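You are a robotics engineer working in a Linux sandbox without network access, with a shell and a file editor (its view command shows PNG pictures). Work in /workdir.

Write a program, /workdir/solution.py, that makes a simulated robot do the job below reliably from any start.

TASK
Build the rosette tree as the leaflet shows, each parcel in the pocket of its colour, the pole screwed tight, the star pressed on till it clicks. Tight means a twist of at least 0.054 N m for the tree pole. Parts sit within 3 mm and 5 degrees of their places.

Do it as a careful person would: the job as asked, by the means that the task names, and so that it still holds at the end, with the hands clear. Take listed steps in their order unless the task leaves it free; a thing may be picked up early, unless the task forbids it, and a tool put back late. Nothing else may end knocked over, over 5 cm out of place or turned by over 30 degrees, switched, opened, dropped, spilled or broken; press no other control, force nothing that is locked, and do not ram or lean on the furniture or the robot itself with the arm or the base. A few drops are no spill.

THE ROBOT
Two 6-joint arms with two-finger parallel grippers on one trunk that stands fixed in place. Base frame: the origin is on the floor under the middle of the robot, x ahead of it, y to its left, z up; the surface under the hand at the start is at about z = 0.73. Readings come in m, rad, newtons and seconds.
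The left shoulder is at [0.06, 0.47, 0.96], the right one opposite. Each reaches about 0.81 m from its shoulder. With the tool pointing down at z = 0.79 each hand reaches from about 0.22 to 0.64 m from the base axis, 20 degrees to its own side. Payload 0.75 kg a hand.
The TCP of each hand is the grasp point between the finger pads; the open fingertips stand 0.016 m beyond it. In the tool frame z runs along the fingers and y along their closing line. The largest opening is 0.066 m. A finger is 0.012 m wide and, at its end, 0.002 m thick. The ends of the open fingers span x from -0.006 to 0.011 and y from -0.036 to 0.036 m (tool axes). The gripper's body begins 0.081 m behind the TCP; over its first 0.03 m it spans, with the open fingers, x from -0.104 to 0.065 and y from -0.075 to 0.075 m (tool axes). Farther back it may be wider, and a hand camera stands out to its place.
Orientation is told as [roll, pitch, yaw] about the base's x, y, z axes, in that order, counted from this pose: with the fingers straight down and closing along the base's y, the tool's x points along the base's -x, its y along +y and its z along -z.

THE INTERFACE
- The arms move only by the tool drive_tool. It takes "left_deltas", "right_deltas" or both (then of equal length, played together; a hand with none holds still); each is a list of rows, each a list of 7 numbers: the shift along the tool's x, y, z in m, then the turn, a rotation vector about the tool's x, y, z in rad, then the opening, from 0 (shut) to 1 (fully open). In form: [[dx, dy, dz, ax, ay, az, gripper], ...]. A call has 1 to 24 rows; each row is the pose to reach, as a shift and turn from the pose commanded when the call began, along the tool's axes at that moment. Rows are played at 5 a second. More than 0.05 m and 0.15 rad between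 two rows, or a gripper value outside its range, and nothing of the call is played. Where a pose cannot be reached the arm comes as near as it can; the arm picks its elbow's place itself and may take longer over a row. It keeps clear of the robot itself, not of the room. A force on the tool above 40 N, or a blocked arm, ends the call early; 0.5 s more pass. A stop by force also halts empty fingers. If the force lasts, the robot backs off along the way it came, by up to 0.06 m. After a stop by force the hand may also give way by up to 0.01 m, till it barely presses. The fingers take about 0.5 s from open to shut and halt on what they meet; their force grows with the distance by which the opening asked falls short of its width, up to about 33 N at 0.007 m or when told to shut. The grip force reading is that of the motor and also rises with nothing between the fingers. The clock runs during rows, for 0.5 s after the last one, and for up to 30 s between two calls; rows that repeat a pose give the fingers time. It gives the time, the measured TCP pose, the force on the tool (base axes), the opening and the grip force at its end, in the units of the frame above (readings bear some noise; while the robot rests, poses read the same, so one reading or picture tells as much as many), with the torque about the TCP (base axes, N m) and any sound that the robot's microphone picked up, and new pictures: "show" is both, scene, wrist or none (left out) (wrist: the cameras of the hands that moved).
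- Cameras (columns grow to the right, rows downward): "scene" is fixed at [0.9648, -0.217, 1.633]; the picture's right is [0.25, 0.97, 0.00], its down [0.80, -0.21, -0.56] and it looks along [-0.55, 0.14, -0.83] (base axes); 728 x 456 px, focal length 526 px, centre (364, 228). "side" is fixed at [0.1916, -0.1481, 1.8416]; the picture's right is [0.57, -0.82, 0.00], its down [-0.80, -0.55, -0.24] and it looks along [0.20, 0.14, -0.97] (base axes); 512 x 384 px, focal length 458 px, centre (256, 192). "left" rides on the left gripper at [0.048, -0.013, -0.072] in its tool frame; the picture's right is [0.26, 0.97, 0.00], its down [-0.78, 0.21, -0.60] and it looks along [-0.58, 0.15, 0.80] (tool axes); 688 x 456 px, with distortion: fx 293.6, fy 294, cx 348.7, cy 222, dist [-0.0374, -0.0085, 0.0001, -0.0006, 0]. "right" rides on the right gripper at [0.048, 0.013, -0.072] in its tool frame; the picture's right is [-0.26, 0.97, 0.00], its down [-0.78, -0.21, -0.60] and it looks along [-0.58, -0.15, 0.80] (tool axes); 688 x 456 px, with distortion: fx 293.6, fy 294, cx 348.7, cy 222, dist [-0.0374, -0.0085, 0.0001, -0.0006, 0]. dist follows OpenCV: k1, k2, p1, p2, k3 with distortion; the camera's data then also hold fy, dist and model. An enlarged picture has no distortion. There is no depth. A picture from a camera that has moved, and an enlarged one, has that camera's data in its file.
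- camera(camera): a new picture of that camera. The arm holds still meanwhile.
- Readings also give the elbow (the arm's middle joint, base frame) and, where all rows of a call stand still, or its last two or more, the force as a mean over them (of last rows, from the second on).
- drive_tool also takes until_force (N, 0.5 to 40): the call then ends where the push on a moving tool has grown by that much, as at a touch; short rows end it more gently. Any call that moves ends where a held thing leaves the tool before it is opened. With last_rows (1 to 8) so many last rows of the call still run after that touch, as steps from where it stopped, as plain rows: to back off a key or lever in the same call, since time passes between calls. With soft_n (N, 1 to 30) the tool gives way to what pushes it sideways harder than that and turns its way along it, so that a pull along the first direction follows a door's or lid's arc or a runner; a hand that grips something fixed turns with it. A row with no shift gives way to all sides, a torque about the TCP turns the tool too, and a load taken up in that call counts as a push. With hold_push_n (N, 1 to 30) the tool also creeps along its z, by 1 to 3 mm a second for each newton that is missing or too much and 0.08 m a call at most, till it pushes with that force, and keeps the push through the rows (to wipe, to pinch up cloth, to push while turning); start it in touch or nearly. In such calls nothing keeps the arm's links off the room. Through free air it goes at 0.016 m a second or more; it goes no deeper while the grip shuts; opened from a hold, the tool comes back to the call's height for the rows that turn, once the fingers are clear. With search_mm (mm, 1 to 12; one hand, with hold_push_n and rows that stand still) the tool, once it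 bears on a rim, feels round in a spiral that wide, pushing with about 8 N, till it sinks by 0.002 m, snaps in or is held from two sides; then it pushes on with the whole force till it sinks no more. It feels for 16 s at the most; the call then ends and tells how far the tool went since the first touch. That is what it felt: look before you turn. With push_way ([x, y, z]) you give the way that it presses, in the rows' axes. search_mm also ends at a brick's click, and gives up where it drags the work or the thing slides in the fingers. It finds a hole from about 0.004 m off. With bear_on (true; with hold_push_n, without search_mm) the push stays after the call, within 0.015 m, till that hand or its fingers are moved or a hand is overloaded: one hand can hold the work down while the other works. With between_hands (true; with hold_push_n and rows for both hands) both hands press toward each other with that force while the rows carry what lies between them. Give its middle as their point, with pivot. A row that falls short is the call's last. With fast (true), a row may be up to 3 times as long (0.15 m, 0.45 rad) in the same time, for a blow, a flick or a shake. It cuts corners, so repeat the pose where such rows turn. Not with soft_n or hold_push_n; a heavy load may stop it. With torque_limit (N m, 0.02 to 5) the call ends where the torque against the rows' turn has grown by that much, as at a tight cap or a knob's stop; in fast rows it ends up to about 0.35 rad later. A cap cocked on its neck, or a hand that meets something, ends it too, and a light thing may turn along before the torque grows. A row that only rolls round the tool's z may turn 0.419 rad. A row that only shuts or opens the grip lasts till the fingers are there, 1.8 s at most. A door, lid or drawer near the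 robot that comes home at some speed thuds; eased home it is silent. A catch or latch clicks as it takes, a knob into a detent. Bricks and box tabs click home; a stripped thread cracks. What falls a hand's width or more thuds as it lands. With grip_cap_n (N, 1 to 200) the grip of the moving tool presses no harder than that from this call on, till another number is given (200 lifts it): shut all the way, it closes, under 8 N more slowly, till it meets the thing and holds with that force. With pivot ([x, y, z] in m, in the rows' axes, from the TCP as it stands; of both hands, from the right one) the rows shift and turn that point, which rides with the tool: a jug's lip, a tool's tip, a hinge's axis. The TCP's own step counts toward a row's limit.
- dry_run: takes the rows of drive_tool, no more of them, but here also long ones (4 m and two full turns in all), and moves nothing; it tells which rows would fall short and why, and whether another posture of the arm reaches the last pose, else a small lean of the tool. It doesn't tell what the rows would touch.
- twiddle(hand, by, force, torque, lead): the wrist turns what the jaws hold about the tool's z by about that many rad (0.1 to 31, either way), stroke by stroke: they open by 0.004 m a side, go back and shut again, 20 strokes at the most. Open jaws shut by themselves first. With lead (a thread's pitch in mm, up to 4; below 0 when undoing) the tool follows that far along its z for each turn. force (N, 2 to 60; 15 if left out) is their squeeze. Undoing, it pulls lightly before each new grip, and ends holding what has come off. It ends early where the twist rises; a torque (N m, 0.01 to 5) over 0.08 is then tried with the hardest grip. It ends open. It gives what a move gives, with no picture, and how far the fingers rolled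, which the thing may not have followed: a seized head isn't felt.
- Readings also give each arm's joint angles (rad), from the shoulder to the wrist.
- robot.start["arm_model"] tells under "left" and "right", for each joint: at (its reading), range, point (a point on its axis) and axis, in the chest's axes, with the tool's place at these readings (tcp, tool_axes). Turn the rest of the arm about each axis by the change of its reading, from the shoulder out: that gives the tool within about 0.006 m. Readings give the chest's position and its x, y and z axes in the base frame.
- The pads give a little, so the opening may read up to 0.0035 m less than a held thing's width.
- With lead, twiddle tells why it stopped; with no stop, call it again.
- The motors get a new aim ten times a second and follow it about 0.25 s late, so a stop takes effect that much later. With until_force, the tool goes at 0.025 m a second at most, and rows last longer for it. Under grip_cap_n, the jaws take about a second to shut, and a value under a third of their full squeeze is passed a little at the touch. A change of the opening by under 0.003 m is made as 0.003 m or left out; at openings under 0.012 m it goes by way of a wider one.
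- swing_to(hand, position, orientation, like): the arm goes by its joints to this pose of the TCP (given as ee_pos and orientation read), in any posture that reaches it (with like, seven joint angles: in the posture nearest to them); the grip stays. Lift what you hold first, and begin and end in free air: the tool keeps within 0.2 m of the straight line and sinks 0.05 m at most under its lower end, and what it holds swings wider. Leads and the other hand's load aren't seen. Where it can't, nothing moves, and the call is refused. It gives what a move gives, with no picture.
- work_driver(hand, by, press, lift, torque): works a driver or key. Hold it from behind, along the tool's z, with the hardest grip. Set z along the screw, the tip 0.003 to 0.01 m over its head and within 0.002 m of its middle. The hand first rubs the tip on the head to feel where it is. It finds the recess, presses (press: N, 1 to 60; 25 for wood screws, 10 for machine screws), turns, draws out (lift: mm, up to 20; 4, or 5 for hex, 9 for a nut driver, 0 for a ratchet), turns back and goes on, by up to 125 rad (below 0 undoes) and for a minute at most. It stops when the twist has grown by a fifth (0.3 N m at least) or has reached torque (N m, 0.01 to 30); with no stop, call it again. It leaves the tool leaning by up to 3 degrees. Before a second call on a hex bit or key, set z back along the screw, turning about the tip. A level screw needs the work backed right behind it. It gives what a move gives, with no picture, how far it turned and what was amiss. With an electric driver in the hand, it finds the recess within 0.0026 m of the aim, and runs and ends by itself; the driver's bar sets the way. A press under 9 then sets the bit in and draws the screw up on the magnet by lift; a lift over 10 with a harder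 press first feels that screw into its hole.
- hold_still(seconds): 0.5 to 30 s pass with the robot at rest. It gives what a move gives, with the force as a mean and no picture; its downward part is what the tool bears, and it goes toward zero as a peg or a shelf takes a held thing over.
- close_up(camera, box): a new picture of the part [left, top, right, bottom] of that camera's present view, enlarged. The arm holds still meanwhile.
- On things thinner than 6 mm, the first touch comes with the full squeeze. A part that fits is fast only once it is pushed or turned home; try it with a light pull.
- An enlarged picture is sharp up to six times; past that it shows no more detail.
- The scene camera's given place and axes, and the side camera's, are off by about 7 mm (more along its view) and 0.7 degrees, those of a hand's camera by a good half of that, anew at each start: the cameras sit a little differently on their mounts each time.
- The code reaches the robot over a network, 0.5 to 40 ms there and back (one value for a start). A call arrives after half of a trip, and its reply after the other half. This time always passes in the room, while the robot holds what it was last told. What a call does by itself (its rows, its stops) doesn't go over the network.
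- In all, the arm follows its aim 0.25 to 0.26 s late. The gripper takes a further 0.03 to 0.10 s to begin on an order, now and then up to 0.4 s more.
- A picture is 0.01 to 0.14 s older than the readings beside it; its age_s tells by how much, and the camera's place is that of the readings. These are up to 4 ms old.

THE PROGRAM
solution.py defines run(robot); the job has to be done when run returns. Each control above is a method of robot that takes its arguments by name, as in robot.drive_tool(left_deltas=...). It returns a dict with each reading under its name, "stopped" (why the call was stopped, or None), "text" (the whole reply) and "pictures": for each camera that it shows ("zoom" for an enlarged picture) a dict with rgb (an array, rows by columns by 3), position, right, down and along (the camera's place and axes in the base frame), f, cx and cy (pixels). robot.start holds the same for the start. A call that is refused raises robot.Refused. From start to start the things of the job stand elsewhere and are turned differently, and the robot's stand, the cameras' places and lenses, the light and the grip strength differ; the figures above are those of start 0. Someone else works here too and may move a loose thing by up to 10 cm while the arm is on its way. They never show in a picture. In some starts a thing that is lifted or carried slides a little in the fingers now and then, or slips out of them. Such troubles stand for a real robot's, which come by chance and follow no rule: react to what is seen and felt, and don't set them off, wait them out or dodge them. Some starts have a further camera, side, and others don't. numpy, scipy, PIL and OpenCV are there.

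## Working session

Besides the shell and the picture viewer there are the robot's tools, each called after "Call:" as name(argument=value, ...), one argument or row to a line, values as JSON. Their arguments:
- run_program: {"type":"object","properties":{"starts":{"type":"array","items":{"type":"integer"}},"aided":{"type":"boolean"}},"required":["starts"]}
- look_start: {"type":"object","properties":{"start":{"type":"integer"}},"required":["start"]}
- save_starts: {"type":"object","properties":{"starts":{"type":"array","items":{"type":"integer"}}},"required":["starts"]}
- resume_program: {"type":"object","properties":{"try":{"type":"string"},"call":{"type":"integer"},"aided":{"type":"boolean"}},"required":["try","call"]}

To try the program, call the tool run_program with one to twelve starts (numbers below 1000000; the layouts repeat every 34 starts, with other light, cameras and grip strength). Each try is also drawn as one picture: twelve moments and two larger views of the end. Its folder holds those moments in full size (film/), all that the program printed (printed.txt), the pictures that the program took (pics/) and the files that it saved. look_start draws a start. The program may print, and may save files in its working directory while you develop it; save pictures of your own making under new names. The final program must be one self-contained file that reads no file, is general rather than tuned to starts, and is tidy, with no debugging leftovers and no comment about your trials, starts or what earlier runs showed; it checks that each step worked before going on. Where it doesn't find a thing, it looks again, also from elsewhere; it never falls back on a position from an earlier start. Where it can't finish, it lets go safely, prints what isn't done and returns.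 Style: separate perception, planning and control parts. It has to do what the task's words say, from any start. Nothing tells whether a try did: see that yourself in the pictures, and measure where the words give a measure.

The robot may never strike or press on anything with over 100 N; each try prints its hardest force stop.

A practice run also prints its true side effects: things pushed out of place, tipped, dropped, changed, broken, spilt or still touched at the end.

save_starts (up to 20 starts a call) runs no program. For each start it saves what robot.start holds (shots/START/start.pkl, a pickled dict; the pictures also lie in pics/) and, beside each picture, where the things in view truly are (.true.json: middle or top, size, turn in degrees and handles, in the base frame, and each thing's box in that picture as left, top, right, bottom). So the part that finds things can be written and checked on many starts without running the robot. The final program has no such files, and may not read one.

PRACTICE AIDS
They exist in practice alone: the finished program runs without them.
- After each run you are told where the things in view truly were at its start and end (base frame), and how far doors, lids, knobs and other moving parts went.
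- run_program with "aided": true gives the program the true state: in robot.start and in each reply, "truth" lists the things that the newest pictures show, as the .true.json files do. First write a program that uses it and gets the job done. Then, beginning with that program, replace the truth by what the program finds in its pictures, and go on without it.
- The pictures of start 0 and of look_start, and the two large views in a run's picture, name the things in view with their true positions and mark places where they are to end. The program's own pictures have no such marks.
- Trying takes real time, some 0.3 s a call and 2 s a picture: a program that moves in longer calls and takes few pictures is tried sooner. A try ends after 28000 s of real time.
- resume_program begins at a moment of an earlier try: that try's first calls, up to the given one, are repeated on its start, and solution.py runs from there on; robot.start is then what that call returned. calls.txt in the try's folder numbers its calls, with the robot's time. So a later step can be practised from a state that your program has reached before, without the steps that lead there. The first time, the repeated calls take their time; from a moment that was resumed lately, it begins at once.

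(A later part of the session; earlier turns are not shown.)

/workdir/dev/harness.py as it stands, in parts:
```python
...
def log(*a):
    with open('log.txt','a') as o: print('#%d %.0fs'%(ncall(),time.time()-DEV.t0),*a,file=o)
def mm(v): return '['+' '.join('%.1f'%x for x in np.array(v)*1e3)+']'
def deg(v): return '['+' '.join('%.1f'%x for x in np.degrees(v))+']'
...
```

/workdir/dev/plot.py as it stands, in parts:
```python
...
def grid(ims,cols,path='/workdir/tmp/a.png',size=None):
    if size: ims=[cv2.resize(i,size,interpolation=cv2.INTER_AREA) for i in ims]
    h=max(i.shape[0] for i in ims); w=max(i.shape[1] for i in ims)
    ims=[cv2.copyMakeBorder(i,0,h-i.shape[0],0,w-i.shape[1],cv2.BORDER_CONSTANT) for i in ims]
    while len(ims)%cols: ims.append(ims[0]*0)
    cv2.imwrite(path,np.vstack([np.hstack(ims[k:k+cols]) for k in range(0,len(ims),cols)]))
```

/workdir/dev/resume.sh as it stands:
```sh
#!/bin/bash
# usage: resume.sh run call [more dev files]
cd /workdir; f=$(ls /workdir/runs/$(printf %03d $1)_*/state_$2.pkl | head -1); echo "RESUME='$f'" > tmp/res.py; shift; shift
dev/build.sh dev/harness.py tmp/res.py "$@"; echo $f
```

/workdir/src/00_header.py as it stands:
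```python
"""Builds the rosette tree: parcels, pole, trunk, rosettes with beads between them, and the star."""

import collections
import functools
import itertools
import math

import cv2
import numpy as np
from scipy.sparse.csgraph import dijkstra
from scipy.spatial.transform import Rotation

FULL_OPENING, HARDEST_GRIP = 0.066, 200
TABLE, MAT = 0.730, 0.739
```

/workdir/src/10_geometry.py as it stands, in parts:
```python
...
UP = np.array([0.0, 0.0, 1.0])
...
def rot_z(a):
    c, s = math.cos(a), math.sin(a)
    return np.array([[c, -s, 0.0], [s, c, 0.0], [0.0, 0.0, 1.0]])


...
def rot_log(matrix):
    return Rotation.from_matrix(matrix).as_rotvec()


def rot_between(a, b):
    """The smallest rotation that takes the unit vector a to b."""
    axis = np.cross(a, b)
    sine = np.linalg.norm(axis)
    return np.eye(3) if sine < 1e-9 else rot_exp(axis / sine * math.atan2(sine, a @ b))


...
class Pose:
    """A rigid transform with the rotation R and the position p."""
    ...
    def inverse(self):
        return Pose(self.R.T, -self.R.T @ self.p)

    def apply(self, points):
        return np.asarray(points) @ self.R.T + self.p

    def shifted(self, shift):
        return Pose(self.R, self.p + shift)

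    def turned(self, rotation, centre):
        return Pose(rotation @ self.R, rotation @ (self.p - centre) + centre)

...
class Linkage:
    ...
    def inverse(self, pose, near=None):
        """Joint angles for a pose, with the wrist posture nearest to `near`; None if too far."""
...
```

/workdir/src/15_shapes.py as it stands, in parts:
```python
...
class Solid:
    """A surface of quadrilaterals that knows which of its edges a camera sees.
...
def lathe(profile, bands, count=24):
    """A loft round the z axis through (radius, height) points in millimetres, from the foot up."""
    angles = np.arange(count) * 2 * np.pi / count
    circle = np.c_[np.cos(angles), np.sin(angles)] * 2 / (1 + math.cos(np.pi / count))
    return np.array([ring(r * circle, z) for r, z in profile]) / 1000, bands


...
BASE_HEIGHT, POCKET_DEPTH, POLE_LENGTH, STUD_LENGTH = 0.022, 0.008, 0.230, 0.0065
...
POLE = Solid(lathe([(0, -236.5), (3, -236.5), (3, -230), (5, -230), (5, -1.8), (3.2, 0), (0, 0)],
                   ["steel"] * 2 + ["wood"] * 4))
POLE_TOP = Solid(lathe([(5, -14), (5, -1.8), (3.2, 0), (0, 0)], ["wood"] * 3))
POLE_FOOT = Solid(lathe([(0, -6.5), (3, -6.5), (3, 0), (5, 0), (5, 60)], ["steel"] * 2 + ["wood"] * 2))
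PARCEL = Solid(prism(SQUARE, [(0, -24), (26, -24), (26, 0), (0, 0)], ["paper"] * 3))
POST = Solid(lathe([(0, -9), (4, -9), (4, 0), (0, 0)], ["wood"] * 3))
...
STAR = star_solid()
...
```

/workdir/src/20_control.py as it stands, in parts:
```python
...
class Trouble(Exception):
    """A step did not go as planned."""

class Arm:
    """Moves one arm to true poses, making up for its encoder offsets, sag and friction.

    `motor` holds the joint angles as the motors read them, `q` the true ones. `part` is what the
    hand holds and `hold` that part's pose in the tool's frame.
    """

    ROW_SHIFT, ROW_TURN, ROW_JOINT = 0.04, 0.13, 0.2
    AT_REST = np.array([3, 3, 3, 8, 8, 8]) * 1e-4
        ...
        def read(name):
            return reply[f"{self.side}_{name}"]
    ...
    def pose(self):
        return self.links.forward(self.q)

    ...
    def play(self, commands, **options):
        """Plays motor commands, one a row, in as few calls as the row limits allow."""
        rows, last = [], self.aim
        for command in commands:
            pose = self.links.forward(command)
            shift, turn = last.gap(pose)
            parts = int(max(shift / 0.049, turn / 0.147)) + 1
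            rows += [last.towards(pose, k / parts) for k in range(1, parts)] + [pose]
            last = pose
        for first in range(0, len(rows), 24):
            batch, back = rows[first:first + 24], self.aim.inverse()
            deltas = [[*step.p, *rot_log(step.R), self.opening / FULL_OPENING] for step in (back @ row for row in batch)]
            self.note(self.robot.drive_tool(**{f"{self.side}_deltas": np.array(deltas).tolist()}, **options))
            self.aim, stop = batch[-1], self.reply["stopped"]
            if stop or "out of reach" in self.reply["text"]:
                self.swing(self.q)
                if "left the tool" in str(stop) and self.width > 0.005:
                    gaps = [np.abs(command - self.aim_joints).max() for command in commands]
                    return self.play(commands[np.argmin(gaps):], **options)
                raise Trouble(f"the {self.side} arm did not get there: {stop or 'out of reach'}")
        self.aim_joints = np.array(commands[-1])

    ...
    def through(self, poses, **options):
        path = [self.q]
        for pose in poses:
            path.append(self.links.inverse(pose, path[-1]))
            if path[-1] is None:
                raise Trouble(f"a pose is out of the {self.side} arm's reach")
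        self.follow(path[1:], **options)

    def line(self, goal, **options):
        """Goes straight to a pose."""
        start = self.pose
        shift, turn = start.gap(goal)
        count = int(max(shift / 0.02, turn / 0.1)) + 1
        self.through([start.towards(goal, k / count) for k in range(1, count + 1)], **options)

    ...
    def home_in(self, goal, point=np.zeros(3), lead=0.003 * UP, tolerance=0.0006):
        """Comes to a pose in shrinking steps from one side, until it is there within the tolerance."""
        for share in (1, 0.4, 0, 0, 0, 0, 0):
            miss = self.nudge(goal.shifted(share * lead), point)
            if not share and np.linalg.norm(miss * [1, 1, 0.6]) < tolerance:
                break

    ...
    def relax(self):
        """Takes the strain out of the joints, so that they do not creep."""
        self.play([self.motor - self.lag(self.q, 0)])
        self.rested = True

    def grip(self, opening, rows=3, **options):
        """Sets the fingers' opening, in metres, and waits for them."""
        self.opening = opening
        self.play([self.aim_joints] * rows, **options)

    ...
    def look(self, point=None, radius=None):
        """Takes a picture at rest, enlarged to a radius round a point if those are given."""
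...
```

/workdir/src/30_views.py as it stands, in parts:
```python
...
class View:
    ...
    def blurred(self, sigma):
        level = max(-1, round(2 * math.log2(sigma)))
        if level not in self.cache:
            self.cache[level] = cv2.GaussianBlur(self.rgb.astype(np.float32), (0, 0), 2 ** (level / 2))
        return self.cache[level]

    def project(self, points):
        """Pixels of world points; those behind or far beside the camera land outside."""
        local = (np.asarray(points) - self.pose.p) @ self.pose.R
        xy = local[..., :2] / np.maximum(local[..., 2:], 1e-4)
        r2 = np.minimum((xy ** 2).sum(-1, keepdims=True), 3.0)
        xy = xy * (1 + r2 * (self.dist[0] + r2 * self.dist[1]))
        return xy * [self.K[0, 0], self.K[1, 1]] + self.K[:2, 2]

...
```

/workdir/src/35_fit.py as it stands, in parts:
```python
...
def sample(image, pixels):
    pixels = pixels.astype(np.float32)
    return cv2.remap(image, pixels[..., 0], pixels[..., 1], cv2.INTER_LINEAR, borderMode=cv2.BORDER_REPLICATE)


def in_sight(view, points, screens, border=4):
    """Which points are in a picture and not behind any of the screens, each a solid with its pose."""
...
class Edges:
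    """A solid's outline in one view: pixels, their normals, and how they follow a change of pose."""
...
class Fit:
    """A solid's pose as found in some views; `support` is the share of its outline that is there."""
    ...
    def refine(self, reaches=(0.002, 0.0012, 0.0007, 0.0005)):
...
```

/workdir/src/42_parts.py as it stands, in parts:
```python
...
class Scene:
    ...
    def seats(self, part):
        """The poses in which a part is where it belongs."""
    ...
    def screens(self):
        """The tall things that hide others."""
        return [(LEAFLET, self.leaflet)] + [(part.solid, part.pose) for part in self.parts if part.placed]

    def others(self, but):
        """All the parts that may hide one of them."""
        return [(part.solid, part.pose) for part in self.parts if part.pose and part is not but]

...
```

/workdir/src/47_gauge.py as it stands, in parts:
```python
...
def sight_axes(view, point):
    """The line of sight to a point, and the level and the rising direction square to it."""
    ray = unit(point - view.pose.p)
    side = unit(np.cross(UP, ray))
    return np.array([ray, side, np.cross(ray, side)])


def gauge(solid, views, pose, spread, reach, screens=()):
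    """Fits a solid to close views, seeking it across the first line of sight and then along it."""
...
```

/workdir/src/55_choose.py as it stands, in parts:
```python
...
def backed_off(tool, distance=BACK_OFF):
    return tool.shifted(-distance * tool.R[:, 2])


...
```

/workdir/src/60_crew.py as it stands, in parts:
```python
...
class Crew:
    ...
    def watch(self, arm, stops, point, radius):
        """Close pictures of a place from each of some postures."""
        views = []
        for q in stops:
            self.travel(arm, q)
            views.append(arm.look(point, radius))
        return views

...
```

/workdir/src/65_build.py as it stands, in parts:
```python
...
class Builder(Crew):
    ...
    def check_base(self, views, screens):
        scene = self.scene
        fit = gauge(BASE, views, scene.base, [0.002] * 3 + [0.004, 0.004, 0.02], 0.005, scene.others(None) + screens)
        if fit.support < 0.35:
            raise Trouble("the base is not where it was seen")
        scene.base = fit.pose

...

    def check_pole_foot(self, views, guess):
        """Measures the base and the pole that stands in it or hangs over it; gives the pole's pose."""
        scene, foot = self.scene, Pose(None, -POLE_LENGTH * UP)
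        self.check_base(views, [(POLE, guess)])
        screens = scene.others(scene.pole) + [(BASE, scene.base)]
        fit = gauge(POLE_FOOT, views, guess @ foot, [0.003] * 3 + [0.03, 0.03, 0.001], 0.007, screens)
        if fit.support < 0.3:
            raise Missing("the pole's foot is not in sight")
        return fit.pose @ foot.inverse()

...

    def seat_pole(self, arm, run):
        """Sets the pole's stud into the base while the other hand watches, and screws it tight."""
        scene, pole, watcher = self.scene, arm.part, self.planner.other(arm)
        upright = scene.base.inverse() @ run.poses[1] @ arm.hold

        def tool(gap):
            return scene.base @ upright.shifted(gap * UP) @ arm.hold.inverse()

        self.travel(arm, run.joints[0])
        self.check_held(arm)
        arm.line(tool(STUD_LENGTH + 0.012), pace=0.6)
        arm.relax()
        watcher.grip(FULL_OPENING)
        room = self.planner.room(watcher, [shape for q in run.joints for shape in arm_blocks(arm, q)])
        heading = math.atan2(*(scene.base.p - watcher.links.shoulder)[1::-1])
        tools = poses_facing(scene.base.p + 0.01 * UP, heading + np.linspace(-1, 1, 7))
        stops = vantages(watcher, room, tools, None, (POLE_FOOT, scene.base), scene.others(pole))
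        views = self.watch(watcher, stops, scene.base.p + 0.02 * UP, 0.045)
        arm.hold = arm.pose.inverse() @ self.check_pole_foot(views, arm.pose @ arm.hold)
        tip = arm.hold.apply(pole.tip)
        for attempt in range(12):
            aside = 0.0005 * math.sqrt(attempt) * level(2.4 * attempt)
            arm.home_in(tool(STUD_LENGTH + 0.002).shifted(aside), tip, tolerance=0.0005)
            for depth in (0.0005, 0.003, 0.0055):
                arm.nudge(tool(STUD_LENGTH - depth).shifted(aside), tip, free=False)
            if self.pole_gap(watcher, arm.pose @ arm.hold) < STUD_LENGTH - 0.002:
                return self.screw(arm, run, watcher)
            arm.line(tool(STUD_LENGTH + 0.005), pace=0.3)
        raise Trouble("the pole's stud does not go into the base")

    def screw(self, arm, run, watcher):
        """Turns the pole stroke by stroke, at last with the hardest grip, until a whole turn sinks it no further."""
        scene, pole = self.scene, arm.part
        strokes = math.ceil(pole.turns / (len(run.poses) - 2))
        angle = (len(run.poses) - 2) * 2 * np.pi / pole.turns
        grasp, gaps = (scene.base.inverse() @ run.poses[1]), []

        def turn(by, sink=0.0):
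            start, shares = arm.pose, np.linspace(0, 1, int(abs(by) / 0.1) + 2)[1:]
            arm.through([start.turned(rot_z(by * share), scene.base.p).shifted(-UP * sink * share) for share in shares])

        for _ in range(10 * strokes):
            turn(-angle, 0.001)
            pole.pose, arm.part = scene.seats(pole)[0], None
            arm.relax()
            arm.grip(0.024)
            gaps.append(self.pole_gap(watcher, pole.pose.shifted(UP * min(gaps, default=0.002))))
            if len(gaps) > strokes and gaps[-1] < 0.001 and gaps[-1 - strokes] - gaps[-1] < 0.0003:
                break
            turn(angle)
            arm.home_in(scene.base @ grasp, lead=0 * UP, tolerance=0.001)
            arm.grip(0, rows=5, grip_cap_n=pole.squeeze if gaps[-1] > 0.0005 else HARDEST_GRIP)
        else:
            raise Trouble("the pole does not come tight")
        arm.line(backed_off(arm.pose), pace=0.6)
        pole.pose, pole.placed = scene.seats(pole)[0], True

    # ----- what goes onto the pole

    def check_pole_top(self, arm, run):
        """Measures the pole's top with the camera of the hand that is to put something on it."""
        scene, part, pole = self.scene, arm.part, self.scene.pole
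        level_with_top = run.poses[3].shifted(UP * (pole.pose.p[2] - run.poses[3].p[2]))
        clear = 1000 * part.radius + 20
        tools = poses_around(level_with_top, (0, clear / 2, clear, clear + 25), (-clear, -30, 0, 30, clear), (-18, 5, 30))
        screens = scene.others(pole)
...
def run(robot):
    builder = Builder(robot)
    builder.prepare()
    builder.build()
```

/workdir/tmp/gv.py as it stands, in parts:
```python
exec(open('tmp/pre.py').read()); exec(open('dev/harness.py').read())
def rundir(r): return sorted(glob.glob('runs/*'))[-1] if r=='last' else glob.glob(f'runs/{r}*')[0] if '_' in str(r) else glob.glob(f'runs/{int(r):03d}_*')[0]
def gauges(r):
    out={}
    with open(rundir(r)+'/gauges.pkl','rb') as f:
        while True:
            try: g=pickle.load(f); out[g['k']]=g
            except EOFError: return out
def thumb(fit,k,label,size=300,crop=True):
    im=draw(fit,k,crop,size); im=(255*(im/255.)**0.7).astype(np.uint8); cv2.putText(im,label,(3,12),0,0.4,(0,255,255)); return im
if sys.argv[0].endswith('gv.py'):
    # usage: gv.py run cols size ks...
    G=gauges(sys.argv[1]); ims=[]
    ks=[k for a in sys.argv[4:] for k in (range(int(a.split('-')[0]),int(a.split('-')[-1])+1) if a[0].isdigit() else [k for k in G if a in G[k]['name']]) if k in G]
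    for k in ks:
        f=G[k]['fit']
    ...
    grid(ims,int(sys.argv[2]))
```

```bash
cd /workdir && cat > tmp/r2.py <<'P'
exec(open('tmp/gv.py').read())
def profile(view,base):
    ray,side,rise=sight_axes(view,base.p); front=np.cross(UP,side)
    if front@ray>0: front=-front
    a=np.linspace(-0.9,0.9,25)[:,None]; arc=base.p+0.005*(np.cos(a)*front+np.sin(a)*side)
    z=np.arange(-0.001,0.009,0.0001)
    px=view.project(arc[None]+z[:,None,None]*UP)
    c=np.log(sample(view.blurred(1),px)+6).mean(1)
    return z[2:-2],np.linalg.norm(c[4:]-c[:-4],axis=1)
import itertools
im=np.full((900,1200,3),255,np.uint8); n=0
for r in (36,37):
  G=gauges(r); out=[]
  for k in G:
    if 'POLE_FOOT' not in G[k]['name'] or len(G[k]['fit'].views)>1: continue
    base=G[k-1]['fit'].pose; f=G[k]['fit']
    z,e=profile(f.views[0],base)
    pk=[i for i in range(1,len(e)-1) if e[i]>=e[i-1] and e[i]>e[i+1] and e[i]>0.04]
    if r==36 or k<100: print(r,k,' '.join('%.1f:%.2f'%(z[i]*1e3,e[i]) for i in pk),'| noise %.3f'%e[z>0.0045].max())
P
python3 tmp/r2.py
```

```text
36 68 0.1:0.12 0.7:0.39 1.5:0.21 2.1:0.13 2.6:0.49 3.1:0.55 | noise 0.031
36 70 0.0:0.11 0.7:0.54 1.4:0.20 1.9:0.17 2.4:0.48 3.0:0.22 4.9:0.04 | noise 0.041
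36 72 0.2:0.13 0.8:0.31 1.5:0.25 2.2:0.53 2.7:0.37 | noise 0.035
36 74 0.2:0.18 0.9:0.43 1.9:0.43 2.4:0.45 | noise 0.028
36 76 0.1:0.20 0.8:0.50 1.7:0.49 2.2:0.35 | noise 0.036
36 78 0.1:0.21 0.8:0.49 1.4:0.51 1.9:0.43 | noise 0.034
36 80 0.1:0.25 0.7:0.34 1.2:0.32 1.7:0.53 | noise 0.037
36 82 0.3:0.32 1.3:0.60 | noise 0.028
36 84 0.1:0.33 1.1:0.57 | noise 0.028
36 86 0.1:0.43 0.9:0.65 | noise 0.032
36 88 0.0:0.33 0.6:0.62 7.8:0.04 | noise 0.040
36 90 -0.2:0.17 0.4:0.43 | noise 0.033
36 92 -0.5:0.07 0.2:0.20 | noise 0.024
37 68 0.9:1.06 2.3:1.08 3.5:0.21 4.1:0.15 4.6:0.10 5.1:0.19 6.1:0.16 7.3:0.35 8.0:0.21 | noise 0.350
37 70 0.1:0.10 0.7:0.42 1.5:0.26 2.1:0.12 2.6:0.33 3.1:0.46 | noise 0.031
37 72 0.1:0.16 0.7:0.57 1.3:0.14 1.9:0.06 2.4:0.39 2.9:0.28 | noise 0.022
37 74 0.2:0.17 0.9:0.37 1.5:0.09 2.1:0.33 2.7:0.37 | noise 0.032
37 76 0.2:0.19 0.9:0.39 1.9:0.28 2.4:0.41 | noise 0.035
37 78 0.2:0.22 0.8:0.53 1.6:0.46 2.2:0.48 | noise 0.036
37 80 0.1:0.23 0.8:0.50 1.4:0.39 1.9:0.37 | noise 0.039
37 82 0.1:0.27 0.7:0.27 1.2:0.27 1.7:0.58 | noise 0.029
37 84 0.2:0.35 1.3:0.74 | noise 0.035
37 86 0.2:0.38 1.1:0.74 | noise 0.029
37 88 0.1:0.43 0.8:0.72 | noise 0.027
37 90 0.0:0.36 0.6:0.65 | noise 0.031
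37 92 -0.3:0.18 0.4:0.47 | noise 0.029
37 94 -0.5:0.08 0.2:0.23 | noise 0.033
37 96 -0.5:0.10 0.2:0.24 | noise 0.030
37 98 -0.5:0.09 0.2:0.23 | noise 0.033
```

```bash
cd /workdir && cat >> src/47_gauge.py <<'P'


def gauge_gap(view, base, screens):
    """How high the pole's foot stands over the base: the uppermost edge that crosses the pole's front."""
    _, side, _ = sight_axes(view, base.p)
    angles = np.linspace(-0.9, 0.9, 25)[:, None]
    arc = base.p + 0.005 * (np.cos(angles) * np.cross(UP, side) + np.sin(angles) * side)
    arc = arc[in_sight(view, arc - 0.001 * UP, screens)]
    if len(arc) < 5:
        raise Trouble("the pole's foot is hidden")
    heights = np.arange(-0.001, 0.009, 0.0001)
    colours = np.log(sample(view.blurred(1), view.project(arc + heights[:, None, None] * base.R[:, 2])) + 6).mean(1)
    edges = np.linalg.norm(colours[4:] - colours[:-4], axis=1)
    return heights[2:-2][edges > 0.12].max(initial=0.0) - 0.0002
P
python3 - <<'P'
f='src/65_build.py'; s=open(f).read()
a=s.index("    def check_pole_foot("); b=s.index("    def seat_pole(")
s=s[:a]+'''    def check_hanging_pole(self, arm, views):
        """Measures the base and the foot of the pole that an arm holds over it."""
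        scene, foot = self.scene, Pose(None, -POLE_LENGTH * UP)
        self.check_base(views, [(POLE, arm.pose @ arm.hold)])
        fit = gauge(POLE_FOOT, views, arm.pose @ arm.hold @ foot, [0.003] * 3 + [0.03, 0.03, 0.001], 0.007, scene.others(None))
        if fit.support < 0.4:
            raise Trouble("the pole's foot is not in sight")
        arm.hold = arm.pose.inverse() @ fit.pose @ foot.inverse()

    def pole_gap(self, watcher):
        """How high the foot of the pole stands over the base."""
        scene = self.scene
        view = watcher.look(scene.base.p + 0.02 * UP, 0.045)
        self.check_base([view], [(POLE, scene.seats(scene.pole)[0])])
        return gauge_gap(view, scene.base, scene.others(scene.pole) + view.screens)

'''+s[b:]
s=s.replace("(POLE_FOOT, scene.base), scene.others(pole))","(POLE_HEEL, scene.base), scene.others(pole))")
s=s.replace('''        views = self.watch(watcher, stops, scene.base.p + 0.02 * UP, 0.045)
        arm.hold = arm.pose.inverse() @ self.check_pole_foot(views, arm.pose @ arm.hold)
''','''        self.check_hanging_pole(arm, self.watch(watcher, stops, scene.base.p + 0.02 * UP, 0.045))
''')
s=s.replace("if self.pole_gap(watcher, arm.pose @ arm.hold) < STUD_LENGTH - 0.002:","if self.pole_gap(watcher) < STUD_LENGTH - 0.002:")
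a=s.index("    def screw("); b=s.index("    # ----- what goes onto the pole")
s=s[:a]+'''    def screw(self, arm, run, watcher):
        """Turns the pole stroke by stroke until it is down and twice resists well over the twist that is asked."""
        scene, pole = self.scene, arm.part
        angle = (len(run.poses) - 2) * 2 * np.pi / pole.turns
        grasp, turned_when_down, resisted = scene.base.inverse() @ run.poses[1], 0.0, 0

        def turn(goal, sink=0.0, **options):
            """Takes the hand round the pole, to an angle from where the strokes begin."""
            start = arm.pose
            by = goal - rot_log(start.R @ (scene.base @ grasp).R.T)[2]
            shares = np.linspace(0, 1, int(abs(by) / 0.1) + 2)[1:]
            arm.through([start.turned(rot_z(by * share), scene.base.p).shifted(-UP * sink * share) for share in shares], **options)

        for _ in range(int(50 / angle)):
            try:
                turn(-angle, 0.001, torque_limit=SAFE_TWIST)
                resisted = 0
            except Resisted:
                resisted += 1
            pole.pose, arm.part = scene.seats(pole)[0], None
            arm.relax()
            arm.grip(0.024)
            gap = self.pole_gap(watcher)
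            turned_when_down += angle * (gap < 0.0006)
            if gap < 0.0006 and (resisted >= 2 or turned_when_down > 4 * np.pi):
                break
            turn(0)
            arm.home_in(scene.base @ grasp, lead=0 * UP, tolerance=0.001)
            arm.grip(0, rows=5, grip_cap_n=pole.squeeze if gap > 0.0015 else HARDEST_GRIP)
        else:
            raise Trouble("the pole does not come tight")
        arm.line(backed_off(arm.pose), pace=0.6)
        pole.pose, pole.placed = scene.seats(pole)[0], True

'''+s[b:]
open(f,'w').write(s)
f='src/00_header.py'; s=open(f).read()
s+="SAFE_TWIST = 1.5 * 0.054\n"; open(f,'w').write(s)
f='src/15_shapes.py'; s=open(f).read()
s=s.replace("PARCEL = Solid","POLE_HEEL = Solid(lathe([(0, 0), (5, 0), (5, 5)], [\"wood\"] * 2))\nPARCEL = Solid"); open(f,'w').write(s)
f='src/20_control.py'; s=open(f).read()
s=s.replace('''class Arm:''','''class Resisted(Trouble):
    """A turn has met the torque at which it was to end."""


class Arm:''')
s=s.replace('''                raise Trouble(f"the {self.side} arm did not get there: {stop or 'out of reach'}")''','''                kind = Resisted if "torque grew" in str(stop) else Trouble
                raise kind(f"the {self.side} arm did not get there: {stop or 'out of reach'}")''')
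open(f,'w').write(s)
P
dev/resume.sh 36 321
```

```text
/workdir/runs/036_start0/state_321.pkl
```

Call:
resume_program(
  try="036_start0",
  call=321,
)

```text
start 0: the program ran to its end; ended at 1603 s after 1133 calls; force stops 0; side effects: tr star is still touched; picture: runs/038_start0/film.png
truly, at the start (base frame, m): red toy parcel middle [0.318, -0.072, 0.751], turned -155.0 degrees; blue toy parcel middle [0.427, -0.046, 0.751], turned -165.0 degrees; red toy parcel middle [0.321, -0.022, 0.751], turned -6.0 degrees; blue toy parcel middle [0.343, -0.232, 0.751], turned 9.0 degrees; tree trunk middle [0.616, 0.114, 0.764], turned 150.0 degrees; giant green rosette middle [0.578, 0.24, 0.751], turned 95.0 degrees; red spacer bead middle [0.413, 0.221, 0.744], turned 21.0 degrees; huge cream rosette middle [0.611, -0.36, 0.751], turned 88.0 degrees; red spacer bead middle [0.328, 0.241, 0.744], turned -9.0 degrees; large green rosette middle [0.492, -0.217, 0.75], turned -90.0 degrees; red spacer bead middle [0.337, 0.279, 0.744], turned -85.0 degrees; medium cream rosette middle [0.428, 0.086, 0.75], turned 88.0 degrees; red spacer bead middle [0.412, -0.005, 0.744], turned -90.0 degrees; small green rosette middle [0.464, -0.419, 0.747], turned 159.0 degrees; red spacer bead middle [0.386, -0.063, 0.744], turned 180.0 degrees; little cream rosette middle [0.445, 0.31, 0.745], turned -69.0 degrees
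truly, at the end (base frame, m): red toy parcel middle [0.557, -0.096, 0.765], turned 180.0 degrees; blue toy parcel middle [0.557, -0.025, 0.765], turned 180.0 degrees; red toy parcel middle [0.486, -0.024, 0.765], turned -90.0 degrees; blue toy parcel middle [0.486, -0.096, 0.765], turned 180.0 degrees; tree trunk middle [0.521, -0.061, 0.786], turned 110.0 degrees; giant green rosette middle [0.521, -0.06, 0.814], turned 82.0 degrees; red spacer bead middle [0.521, -0.061, 0.955], turned 11.0 degrees; huge cream rosette middle [0.521, -0.061, 0.839], turned 97.0 degrees; red spacer bead middle [0.521, -0.061, 0.93], turned 39.0 degrees; large green rosette middle [0.521, -0.06, 0.864], turned -139.0 degrees; red spacer bead middle [0.521, -0.06, 0.905], turned -52.0 degrees; medium cream rosette middle [0.521, -0.061, 0.889], turned 127.0 degrees; red spacer bead middle [0.521, -0.061, 0.88], turned -54.0 degrees; small green rosette middle [0.521, -0.06, 0.914], turned 173.0 degrees; red spacer bead middle [0.521, -0.061, 0.856], turned 177.0 degrees; little cream rosette middle [0.521, -0.06, 0.94], turned -97.0 degrees
#1439 T: the gold star does not go onto the pole
Traceback (most recent call last):
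  File "solution.py", line 2092, in run
    b.build()
    ~~~~~~~^^
  File "solution.py", line 1990, in build
    self.run_errand(errand)
    ~~~~~~~~~~~~~~~^^^^^^^^
  File "solution.py", line 2061, in g
    r=f(s,*a,**k)
  File "solution.py", line 1973, in run_errand
    {"parcel": self.seat_parcel, "pole": self.seat_pole}.get(part.kind, self.thread)(arm, run)
    ~~~~~~~~~~~~~~~~~~~~~~~~~~~~~~~~~~~~~~~~~~~~~~~~~~~~~~~~~~~~~~~~~~~~~~~~~~~~~~~~^^^^^^^^^^
  File "solution.py", line 1933, in thread
    raise Trouble(f"the {part.name} does not go onto the pole")
sol.Trouble: the gold star does not go onto the pole

calls 1439 real 1983s
```

```bash
cd /workdir && grep "GAP\|TROUBLE" runs/038_start0/log.txt | awk '{printf "%s ", ($3=="GAP"?$4:"STOP")}'; echo; grep "ERRAND\|pole_top\|check_seated" runs/038_start0/log.txt | cut -c1-100 | head -52; awk '/ERRAND gold/{p=1} p' runs/038_start0/log.txt | grep -v '^  File\|^    ' | cut -c1-110 | head -44
```

```text
3.20 2.90 2.80 2.50 2.40 2.10 1.90 1.70 1.50 1.20 1.00 0.80 0.60 0.30 0.00 0.10 0.10 0.10 0.00 0.10 0.10 0.10 STOP 
#321 0s ERRAND wooden pole right lean 1.4 cost 0.1 at [610.6 -160.8 753.7] 
#567 742s ERRAND brown trunk left lean 1.25 cost 1.2 at [618.1 115.4 762.3] 
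#600 768s    g92 check_pole_top POLE_TOP n2 sup 0.84 d [0.3 0.0 -1.4] [0.0 -0.0 0.0]
#619 784s    g95 check_seated TRUNK n1 sup 0.92 d [0.5 -0.6 1.1] [-0.8 -0.2 1.2]
#619 784s ERRAND giant green rosette left lean 1.05 cost 1.1 at [579.9 241.0 744.7] 
#652 816s    g99 check_pole_top POLE_TOP n2 sup 0.74 d [-0.3 0.5 0.1] [0.0 -0.0 -0.0]
#672 847s    g102 check_seated ROSETTE n1 sup 0.75 d [-0.0 0.5 0.5] [-0.5 -0.9 -0.6]
#672 848s ERRAND red bead right lean 0.92 cost 0.1 at [387.0 -258.8 743.3] 
#703 876s    g106 check_pole_top POLE_TOP n2 sup 0.80 d [0.2 -1.6 0.8] [0.0 0.0 0.0]
#721 891s    g109 check_seated BEAD n1 sup 0.82 d [0.7 -0.1 0.6] [0.4 -0.5 -0.1]
#721 891s ERRAND huge cream rosette right lean 0.92 cost 0.2 at [615.3 -358.8 744.1] 
#752 921s    g113 check_pole_top POLE_TOP n2 sup 0.83 d [-0.1 -0.3 -0.1] [0.0 0.0 0.0]
#773 958s    g116 check_seated ROSETTE n1 sup 0.75 d [0.1 -0.1 0.6] [0.1 -0.9 0.5]
#773 958s ERRAND red bead right lean 0.92 cost 0.2 at [388.8 -63.7 741.8] 
#803 993s    g120 check_pole_top POLE_TOP n2 sup 0.80 d [0.1 0.2 -0.0] [-0.0 0.0 0.0]
#825 1018s    g123 check_seated BEAD n1 sup 0.75 d [0.2 -0.2 0.2] [0.0 -0.6 -0.7]
#825 1018s ERRAND large green rosette right lean 0.92 cost 0.2 at [495.3 -216.8 743.6] 
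#854 1045s    g127 check_pole_top POLE_TOP n2 sup 0.83 d [-0.4 0.1 0.1] [-0.0 0.0 -0.0]
#877 1087s    g130 check_seated ROSETTE n1 sup 0.78 d [0.1 0.0 0.1] [-0.0 -0.8 0.1]
#877 1087s ERRAND red bead right lean 0.78 cost 0.2 at [414.7 -4.5 742.7] 
#904 1113s    g134 check_pole_top POLE_TOP n2 sup 0.76 d [0.3 -0.0 -0.1] [-0.0 0.0 -0.0]
#923 1148s    g137 check_seated BEAD n1 sup 0.83 d [-0.5 -0.1 0.7] [-0.1 -0.5 -0.7]
#923 1148s ERRAND medium cream rosette right lean 0.78 cost 0.2 at [431.5 87.6 740.6] 
#953 1188s    g141 check_pole_top POLE_TOP n2 sup 0.89 d [-0.8 0.3 0.0] [-0.0 -0.0 0.0]
#976 1226s    g144 check_pole_top POLE_TOP n2 sup 0.86 d [0.1 -0.2 0.0] [-0.0 0.0 -0.0]
#999 1287s    g147 check_seated ROSETTE n1 sup 0.73 d [-0.4 0.3 -0.1] [0.4 -0.4 0.8]
#999 1288s ERRAND red bead left lean 1.05 cost 0.8 at [338.8 279.8 743.3] 
#1031 1320s    g151 check_pole_top POLE_TOP n2 sup 0.82 d [0.5 1.4 -0.8] [-0.0 0.0 0.0]
#1053 1361s    g154 check_seated BEAD n1 sup 0.88 d [0.1 0.3 0.5] [-0.4 -0.3 -0.9]
#1053 1362s ERRAND small green rosette right lean 0.92 cost 0.1 at [470.1 -418.5 738.8] 
#1085 1394s    g158 check_pole_top POLE_TOP n2 sup 0.85 d [0.3 -1.2 0.8] [0.0 0.0 -0.0]
#1104 1426s    g161 check_seated ROSETTE n1 sup 0.74 d [-0.6 0.3 -0.1] [0.4 -0.7 0.1]
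#1104 1426s ERRAND red bead left lean 1.05 cost 0.7 at [329.8 241.6 743.4] 
#1139 1461s    g165 check_pole_top POLE_TOP n2 sup 0.79 d [-0.6 1.4 -0.7] [-0.0 0.0 0.0]
#1161 1494s    g168 check_seated BEAD n1 sup 0.86 d [0.0 -0.6 0.3] [-0.5 -0.4 -0.1]
#1161 1495s ERRAND little cream rosette left lean 1.05 cost 0.6 at [446.5 310.5 737.6] 
#1192 1524s    g172 check_pole_top POLE_TOP n2 sup 0.81 d [0.3 0.1 0.1] [0.0 0.0 0.0]
#1214 1570s    g175 check_seated ROSETTE n1 sup 0.78 d [0.1 0.3 -0.3] [-0.3 -0.8 -0.1]
#1214 1570s ERRAND red bead left lean 0.92 cost 0.5 at [415.0 221.8 743.1] 
#1242 1601s    g179 check_pole_top POLE_TOP n2 sup 0.71 d [0.2 -0.2 -0.1] [0.0 0.0 0.0]
#1264 1636s    g182 check_seated BEAD n1 sup 0.89 d [0.3 0.7 -0.3] [-0.2 -0.3 -0.6]
#1264 1636s ERRAND tiny green rosette right lean 0.78 cost 0.2 at [316.3 -400.5 739.1] 
#1296 1683s    g186 check_pole_top POLE_TOP n2 sup 0.41 d [-0.3 -1.2 -2.1] [0.0 0.0 0.0]
#1319 1748s    g189 check_seated ROSETTE n1 sup 0.70 d [1.4 0.4 1.3] [0.9 -0.8 1.3]
#1319 1748s ERRAND gold star right lean 1.57 cost 1.4 at [557.2 -217.1 746.7] 
#1353 1825s    g193 check_pole_top POLE_TOP n2 sup 0.99 d [-0.1 -0.6 2.9] [0.0 0.0 0.0]
#1378 1876s    g196 check_pole_top POLE_TOP n2 sup 0.79 d [-0.0 0.1 -0.1] [-0.0 0.0 0.0]
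#1402 1913s    g199 check_pole_top POLE_TOP n2 sup 0.80 d [-0.1 0.1 0.1] [-0.0 0.0 0.0]
#1425 1951s    g202 check_pole_top POLE_TOP n2 sup 0.84 d [-0.2 0.2 0.0] [-0.0 0.0 0.0]
#1319 1748s ERRAND gold star right lean 1.57 cost 1.4 at [557.2 -217.1 746.7] 
#1324 1752s    g190 check_lying STAR n1 sup 0.81 d [1.0 0.0 -0.5] [2.3 0.8 0.2]
#1327 1755s       nudge [-1.2 -0.1 -1.1] F [-20.1  -7.9   5. ]
#1329 1756s    g191 check_lying STAR n2 sup 0.73 d [-0.1 -0.1 0.2] [-0.7 1.1 0.1]
#1330 1757s       nudge [-0.4 -1.1 -0.3] F [-23.7  -9.8   3.5]
#1331 1760s       nudge [0.7 0.1 1.2] F [-18.1  -7.4   4. ]
#1332 1765s       nudge [1.4 0.6 2.5] F [-22.9  -8.3   6. ]
#1333 1771s       nudge [1.2 0.3 2.5] F [3.8 3.  7.7]
#1334 1776s       nudge [1.1 0.3 2.3] F [ 9.5  2.5 10.7]
#1335 1782s       nudge [1.2 0.3 2.4] F [11.1  2.4 10.4]
#1336 1790s       nudge [1.4 0.3 2.4] F [-8.5 -3.2 10.4]
#1339 1807s    grip 0.0274 11.2
#1342 1810s    g192 check_held STAR n1 sup 0.82 d [0.2 -1.3 -0.3] [-0.1 -1.2 1.4]
#1353 1825s    g193 check_pole_top POLE_TOP n2 sup 0.99 d [-0.1 -0.6 2.9] [0.0 0.0 0.0]
#1357 1828s    g194 check_held STAR n1 sup 0.76 d [-0.1 -0.3 -0.3] [-0.1 0.2 0.1]
#1359 1830s       nudge [-0.1 0.1 -0.5] F [ 9.2 12.4 -7. ]
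#1360 1832s       nudge [0.0 1.1 -4.2] F [ 0.6 -0.6  5.6]
#1361 1836s       nudge [0.2 -0.5 -0.5] F [ 7.9 13.5 -5.9]
#1362 1838s       nudge [-0.5 -0.5 -2.9] F [ -4.7 -11.2   3.8]
#1363 1843s       nudge [-0.2 0.6 -0.7] F [-0.6  2.5 -7.7]
#1364 1843s       nudge [0.1 0.6 0.2] F [ 8.1 13.4 -4.9]
#1365 1844s       nudge [-0.5 -0.5 -1.8] F [ 9.2 12.7 -6.2]
#1366 1846s       nudge [0.5 0.4 -0.8] F [ -8.1 -10.9   3.6]
#1367 1852s       nudge [0.7 0.3 1.6] F [-1.6 -4.5  5.8]
#1368 1860s       nudge [0.7 0.5 4.5] F [2.2 0.2 6.9]
#1370 1866s    g195 check_held STAR n1 sup 0.70 d [0.1 0.4 0.4] [-0.1 -0.3 0.2]
#1378 1876s    g196 check_pole_top POLE_TOP n2 sup 0.79 d [-0.0 0.1 -0.1] [-0.0 0.0 0.0]
#1382 1879s    g197 check_held STAR n1 sup 0.78 d [-0.1 -0.0 -0.4] [0.0 0.2 -0.1]
#1384 1880s       nudge [-0.2 0.8 -2.9] F [1.5 1.8 4.4]
#1385 1881s       nudge [0.0 -0.9 -1.4] F [ 9.2 11.4 -6. ]
#1386 1882s       nudge [0.1 0.3 -1.0] F [-4.1 -7.3  3.7]
#1387 1884s       nudge [-0.0 -1.3 -2.2] F [ 5.6  9.8 -7. ]
#1388 1885s       nudge [-1.1 0.5 -0.0] F [ 3.1  1.9 -6.1]
#1389 1886s       nudge [-0.3 -0.3 0.2] F [0.5 0.8 3. ]
#1390 1887s       nudge [-0.1 -0.4 2.2] F [-3.5 -4.9  1.7]
#1391 1889s       nudge [-0.0 -0.0 2.0] F [-0.4 -2.2  4.8]
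#1392 1895s       nudge [0.0 -0.0 5.0] F [1.8 1.8 7.3]
#1394 1903s    g198 check_held STAR n1 sup 0.74 d [0.0 -0.0 0.1] [0.0 -0.1 0.0]
#1402 1913s    g199 check_pole_top POLE_TOP n2 sup 0.80 d [-0.1 0.1 0.1] [-0.0 0.0 0.0]
#1406 1916s    g200 check_held STAR n1 sup 0.78 d [-0.2 -0.0 -0.2] [-0.0 0.1 0.0]
#1408 1918s       nudge [-0.7 -0.8 -0.5] F [ -6.7 -13.5   1.3]
#1409 1919s       nudge [0.2 0.8 1.8] F [-2.6 -1.1  2.5]
#1410 1920s       nudge [-0.6 -1.0 -1.3] F [0.4 2.2 3.2]
#1411 1921s       nudge [-0.4 -1.1 -1.6] F [-6.9 -9.5  1.9]
```

```bash
cd /workdir && k=$(awk '/ERRAND gold/{p=1} p' runs/038_start0/log.txt | grep -o ' g[0-9]* ' | head -1 | tr -d ' g'); echo $k; FULL=1 python3 tmp/gv.py 38 4 380 $k-$((k+8))
```

```text
190
```

View /workdir/tmp/a.png

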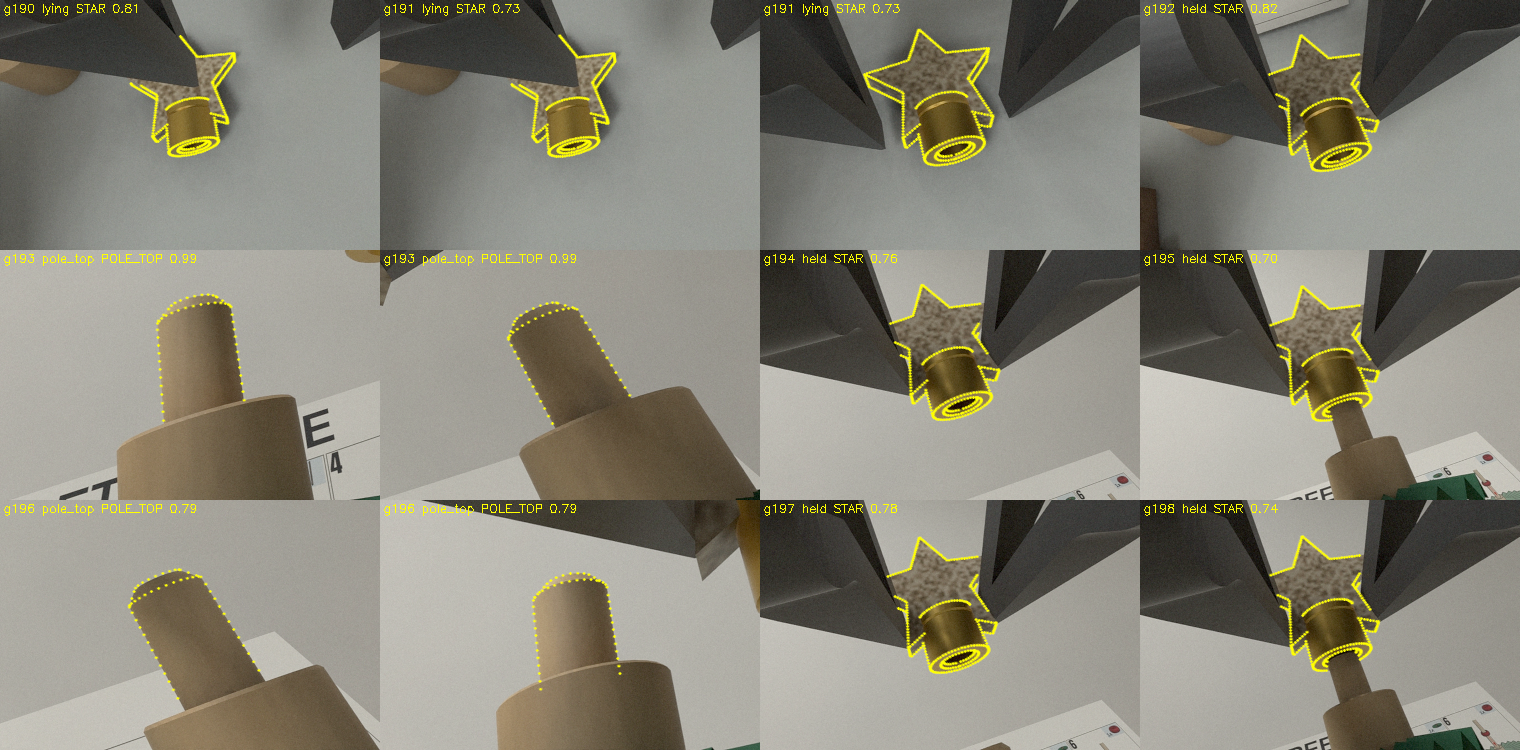

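```bash
cd /workdir && cat > tmp/r3.py <<'P'
exec(open('tmp/gv.py').read())
G=gauges(38); ims=[]
for k in (195,198,201,204):
    f=G[k]['fit']; v=f.views[0]; pole=G[k-2]['fit'].pose
    c=v.project(f.pose.p).astype(int); im=v.rgb[c[1]-80:c[1]+80,c[0]-80:c[0]+80,::-1]; im=cv2.resize(im,None,fx=2.5,fy=2.5,interpolation=cv2.INTER_CUBIC); im=(255*(im/255.)**0.6).astype(np.uint8)
    im2=im.copy()
    for solid,pose,col in((POLE_TOP,pole,(0,0,255)),(STAR,f.pose,(0,255,255))):
        for p in (Edges(solid,pose,v,0.0007,[]).pixels-c+80.5)*2.5-0.5: cv2.circle(im2,tuple((p*16).astype(int).tolist()),14,col,-1,cv2.LINE_AA,4)
    ims+= [np.ascontiguousarray(im[::-1,::-1]),np.ascontiguousarray(im2[::-1,::-1])]
    ray,side,rise=sight_axes(v,f.pose.p)
    print(k,mm(pole.inverse().apply(f.pose.p)),deg(rot_log(rot_between(pole.R[:,2],f.pose.R[:,2]))),ray.round(2))
    f2=Fit(STAR,[v],f.pose,[0.003]*3+[0.1]*3,0.0005,f.screens[0]+[(POLE,pole)]).refine((0.001,0.0007,0.0005,0.0005)); print('  free',mm(f2.pose.p-f.pose.p),deg(rot_log(rot_between(pole.R[:,2],f2.pose.R[:,2]))),'%.2f'%f2.support)
grid(ims[::2]+ims[1::2],4)
P
python3 tmp/r3.py; grep -n "STAR\|star" dev/e1[4-7].py | head -30
```

```text
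195 [0.8 0.6 -1.2] [-0.1 -0.7 -0.0] [ 0.94 -0.16  0.31]
  free [-0.2 0.0 -0.1] [-0.1 -0.6 -0.0] 0.72
198 [0.1 -0.3 -1.0] [-0.2 -0.5 -0.0] [ 0.94 -0.16  0.3 ]
  free [0.0 -0.0 0.0] [-0.3 -0.5 -0.0] 0.72
201 [0.8 0.6 -1.1] [0.6 -0.6 -0.0] [ 0.94 -0.16  0.31]
  free [0.1 -0.0 0.1] [0.6 -0.8 -0.0] 0.72
204 [0.7 -0.8 -1.9] [0.0 -0.5 -0.0] [ 0.94 -0.16  0.31]
  free [0.3 -0.0 0.1] [0.0 -0.7 -0.0] 0.73
dev/e15.py:42:    f=Fit(STAR,[v1,v2],S,[.005]*3+[.1]*3).search(0.005,0.001).refine((0.003,0.002,0.0012,0.0007,0.0005)); S=f.pose; print('star',(S.p*1e3).round(1),S.R.round(2).tolist(),f.support)
dev/e15.py:46:    f=Fit(STAR,[v],r.pose@held,[.003]*3+[.1]*3).refine((0.003,0.002,0.0012,0.0007,0.0005)); print('held',f.support,(f.pose.p-(r.pose@held).p)*1e3,np.degrees(rot_log(f.pose.R@(r.pose@held).R.T))); held=r.pose.inverse()@f.pose
dev/e15.py:52:    f=Fit(STAR,[v],r.pose@held,[.003]*3+[.1]*3).refine((0.003,0.002,0.0012,0.0007,0.0005)); held=r.pose.inverse()@f.pose
dev/e15.py:53:    p=Fit(POLE,[v],Pose(None,TOP),[.002,.002,.001,.01,.01,.001],screens=[(STAR,f.pose)]).search(0.004,0.0005).refine(); print('over',f.support,p.support,(f.pose.p-p.pose.p)*1e3,np.degrees(f.pose.R[:2,2])); TOP=p.pose.p
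dev/e16.py:29:    f=Fit(STAR,[v],Pose(rot_z(np.pi),TOP-[0,0,0.0116]),[.002]*3+[.05]*3).search(0.004,0.0005,np.eye(3)[1:]).refine(); S=f.pose; print('star',S.p*1e3,f.support,np.degrees(rot_log(S.R@rot_z(np.pi))))
dev/e16.py:30:    vl=zoom_at(l,TOP+[0,0,0.015],0.04,'before_l'); fl=Fit(STAR,[vl],S,[.002]*3+[.05]*3).search(0.004,0.0005,np.eye(3)[[0,2]]).refine(); print('left',fl.pose.p*1e3,fl.support)
dev/e16.py:45:    fl=Fit(STAR,[vl],fl.pose,[.002]*3+[.05]*3).search(0.004,0.0005,np.eye(3)[[0,2]]).refine(); print('left',fl.pose.p*1e3,fl.support)
dev/e17.py:29:    f=Fit(STAR,[v],Pose(rot_z(np.pi),TOP-[0,0,0.0116]),[.002]*3+[.05]*3).search(0.004,0.0005,np.eye(3)[1:]).refine(); S=f.pose; print('star',S.p*1e3,f.support,np.degrees(rot_log(S.R@rot_z(np.pi))))
dev/e17.py:30:    vl=zoom_at(l,TOP+[0,0,0.015],0.04,'before_l'); fl=Fit(STAR,[vl],S,[.002]*3+[.05]*3).search(0.004,0.0005,np.eye(3)[[0,2]]).refine(); print('left',fl.pose.p*1e3,fl.support)
dev/e17.py:44:    fl=Fit(STAR,[vl],fl.pose,[.002]*3+[.05]*3).search(0.004,0.0005,np.eye(3)[[0,2]]).refine(); print('left',fl.pose.p*1e3,fl.support)
```

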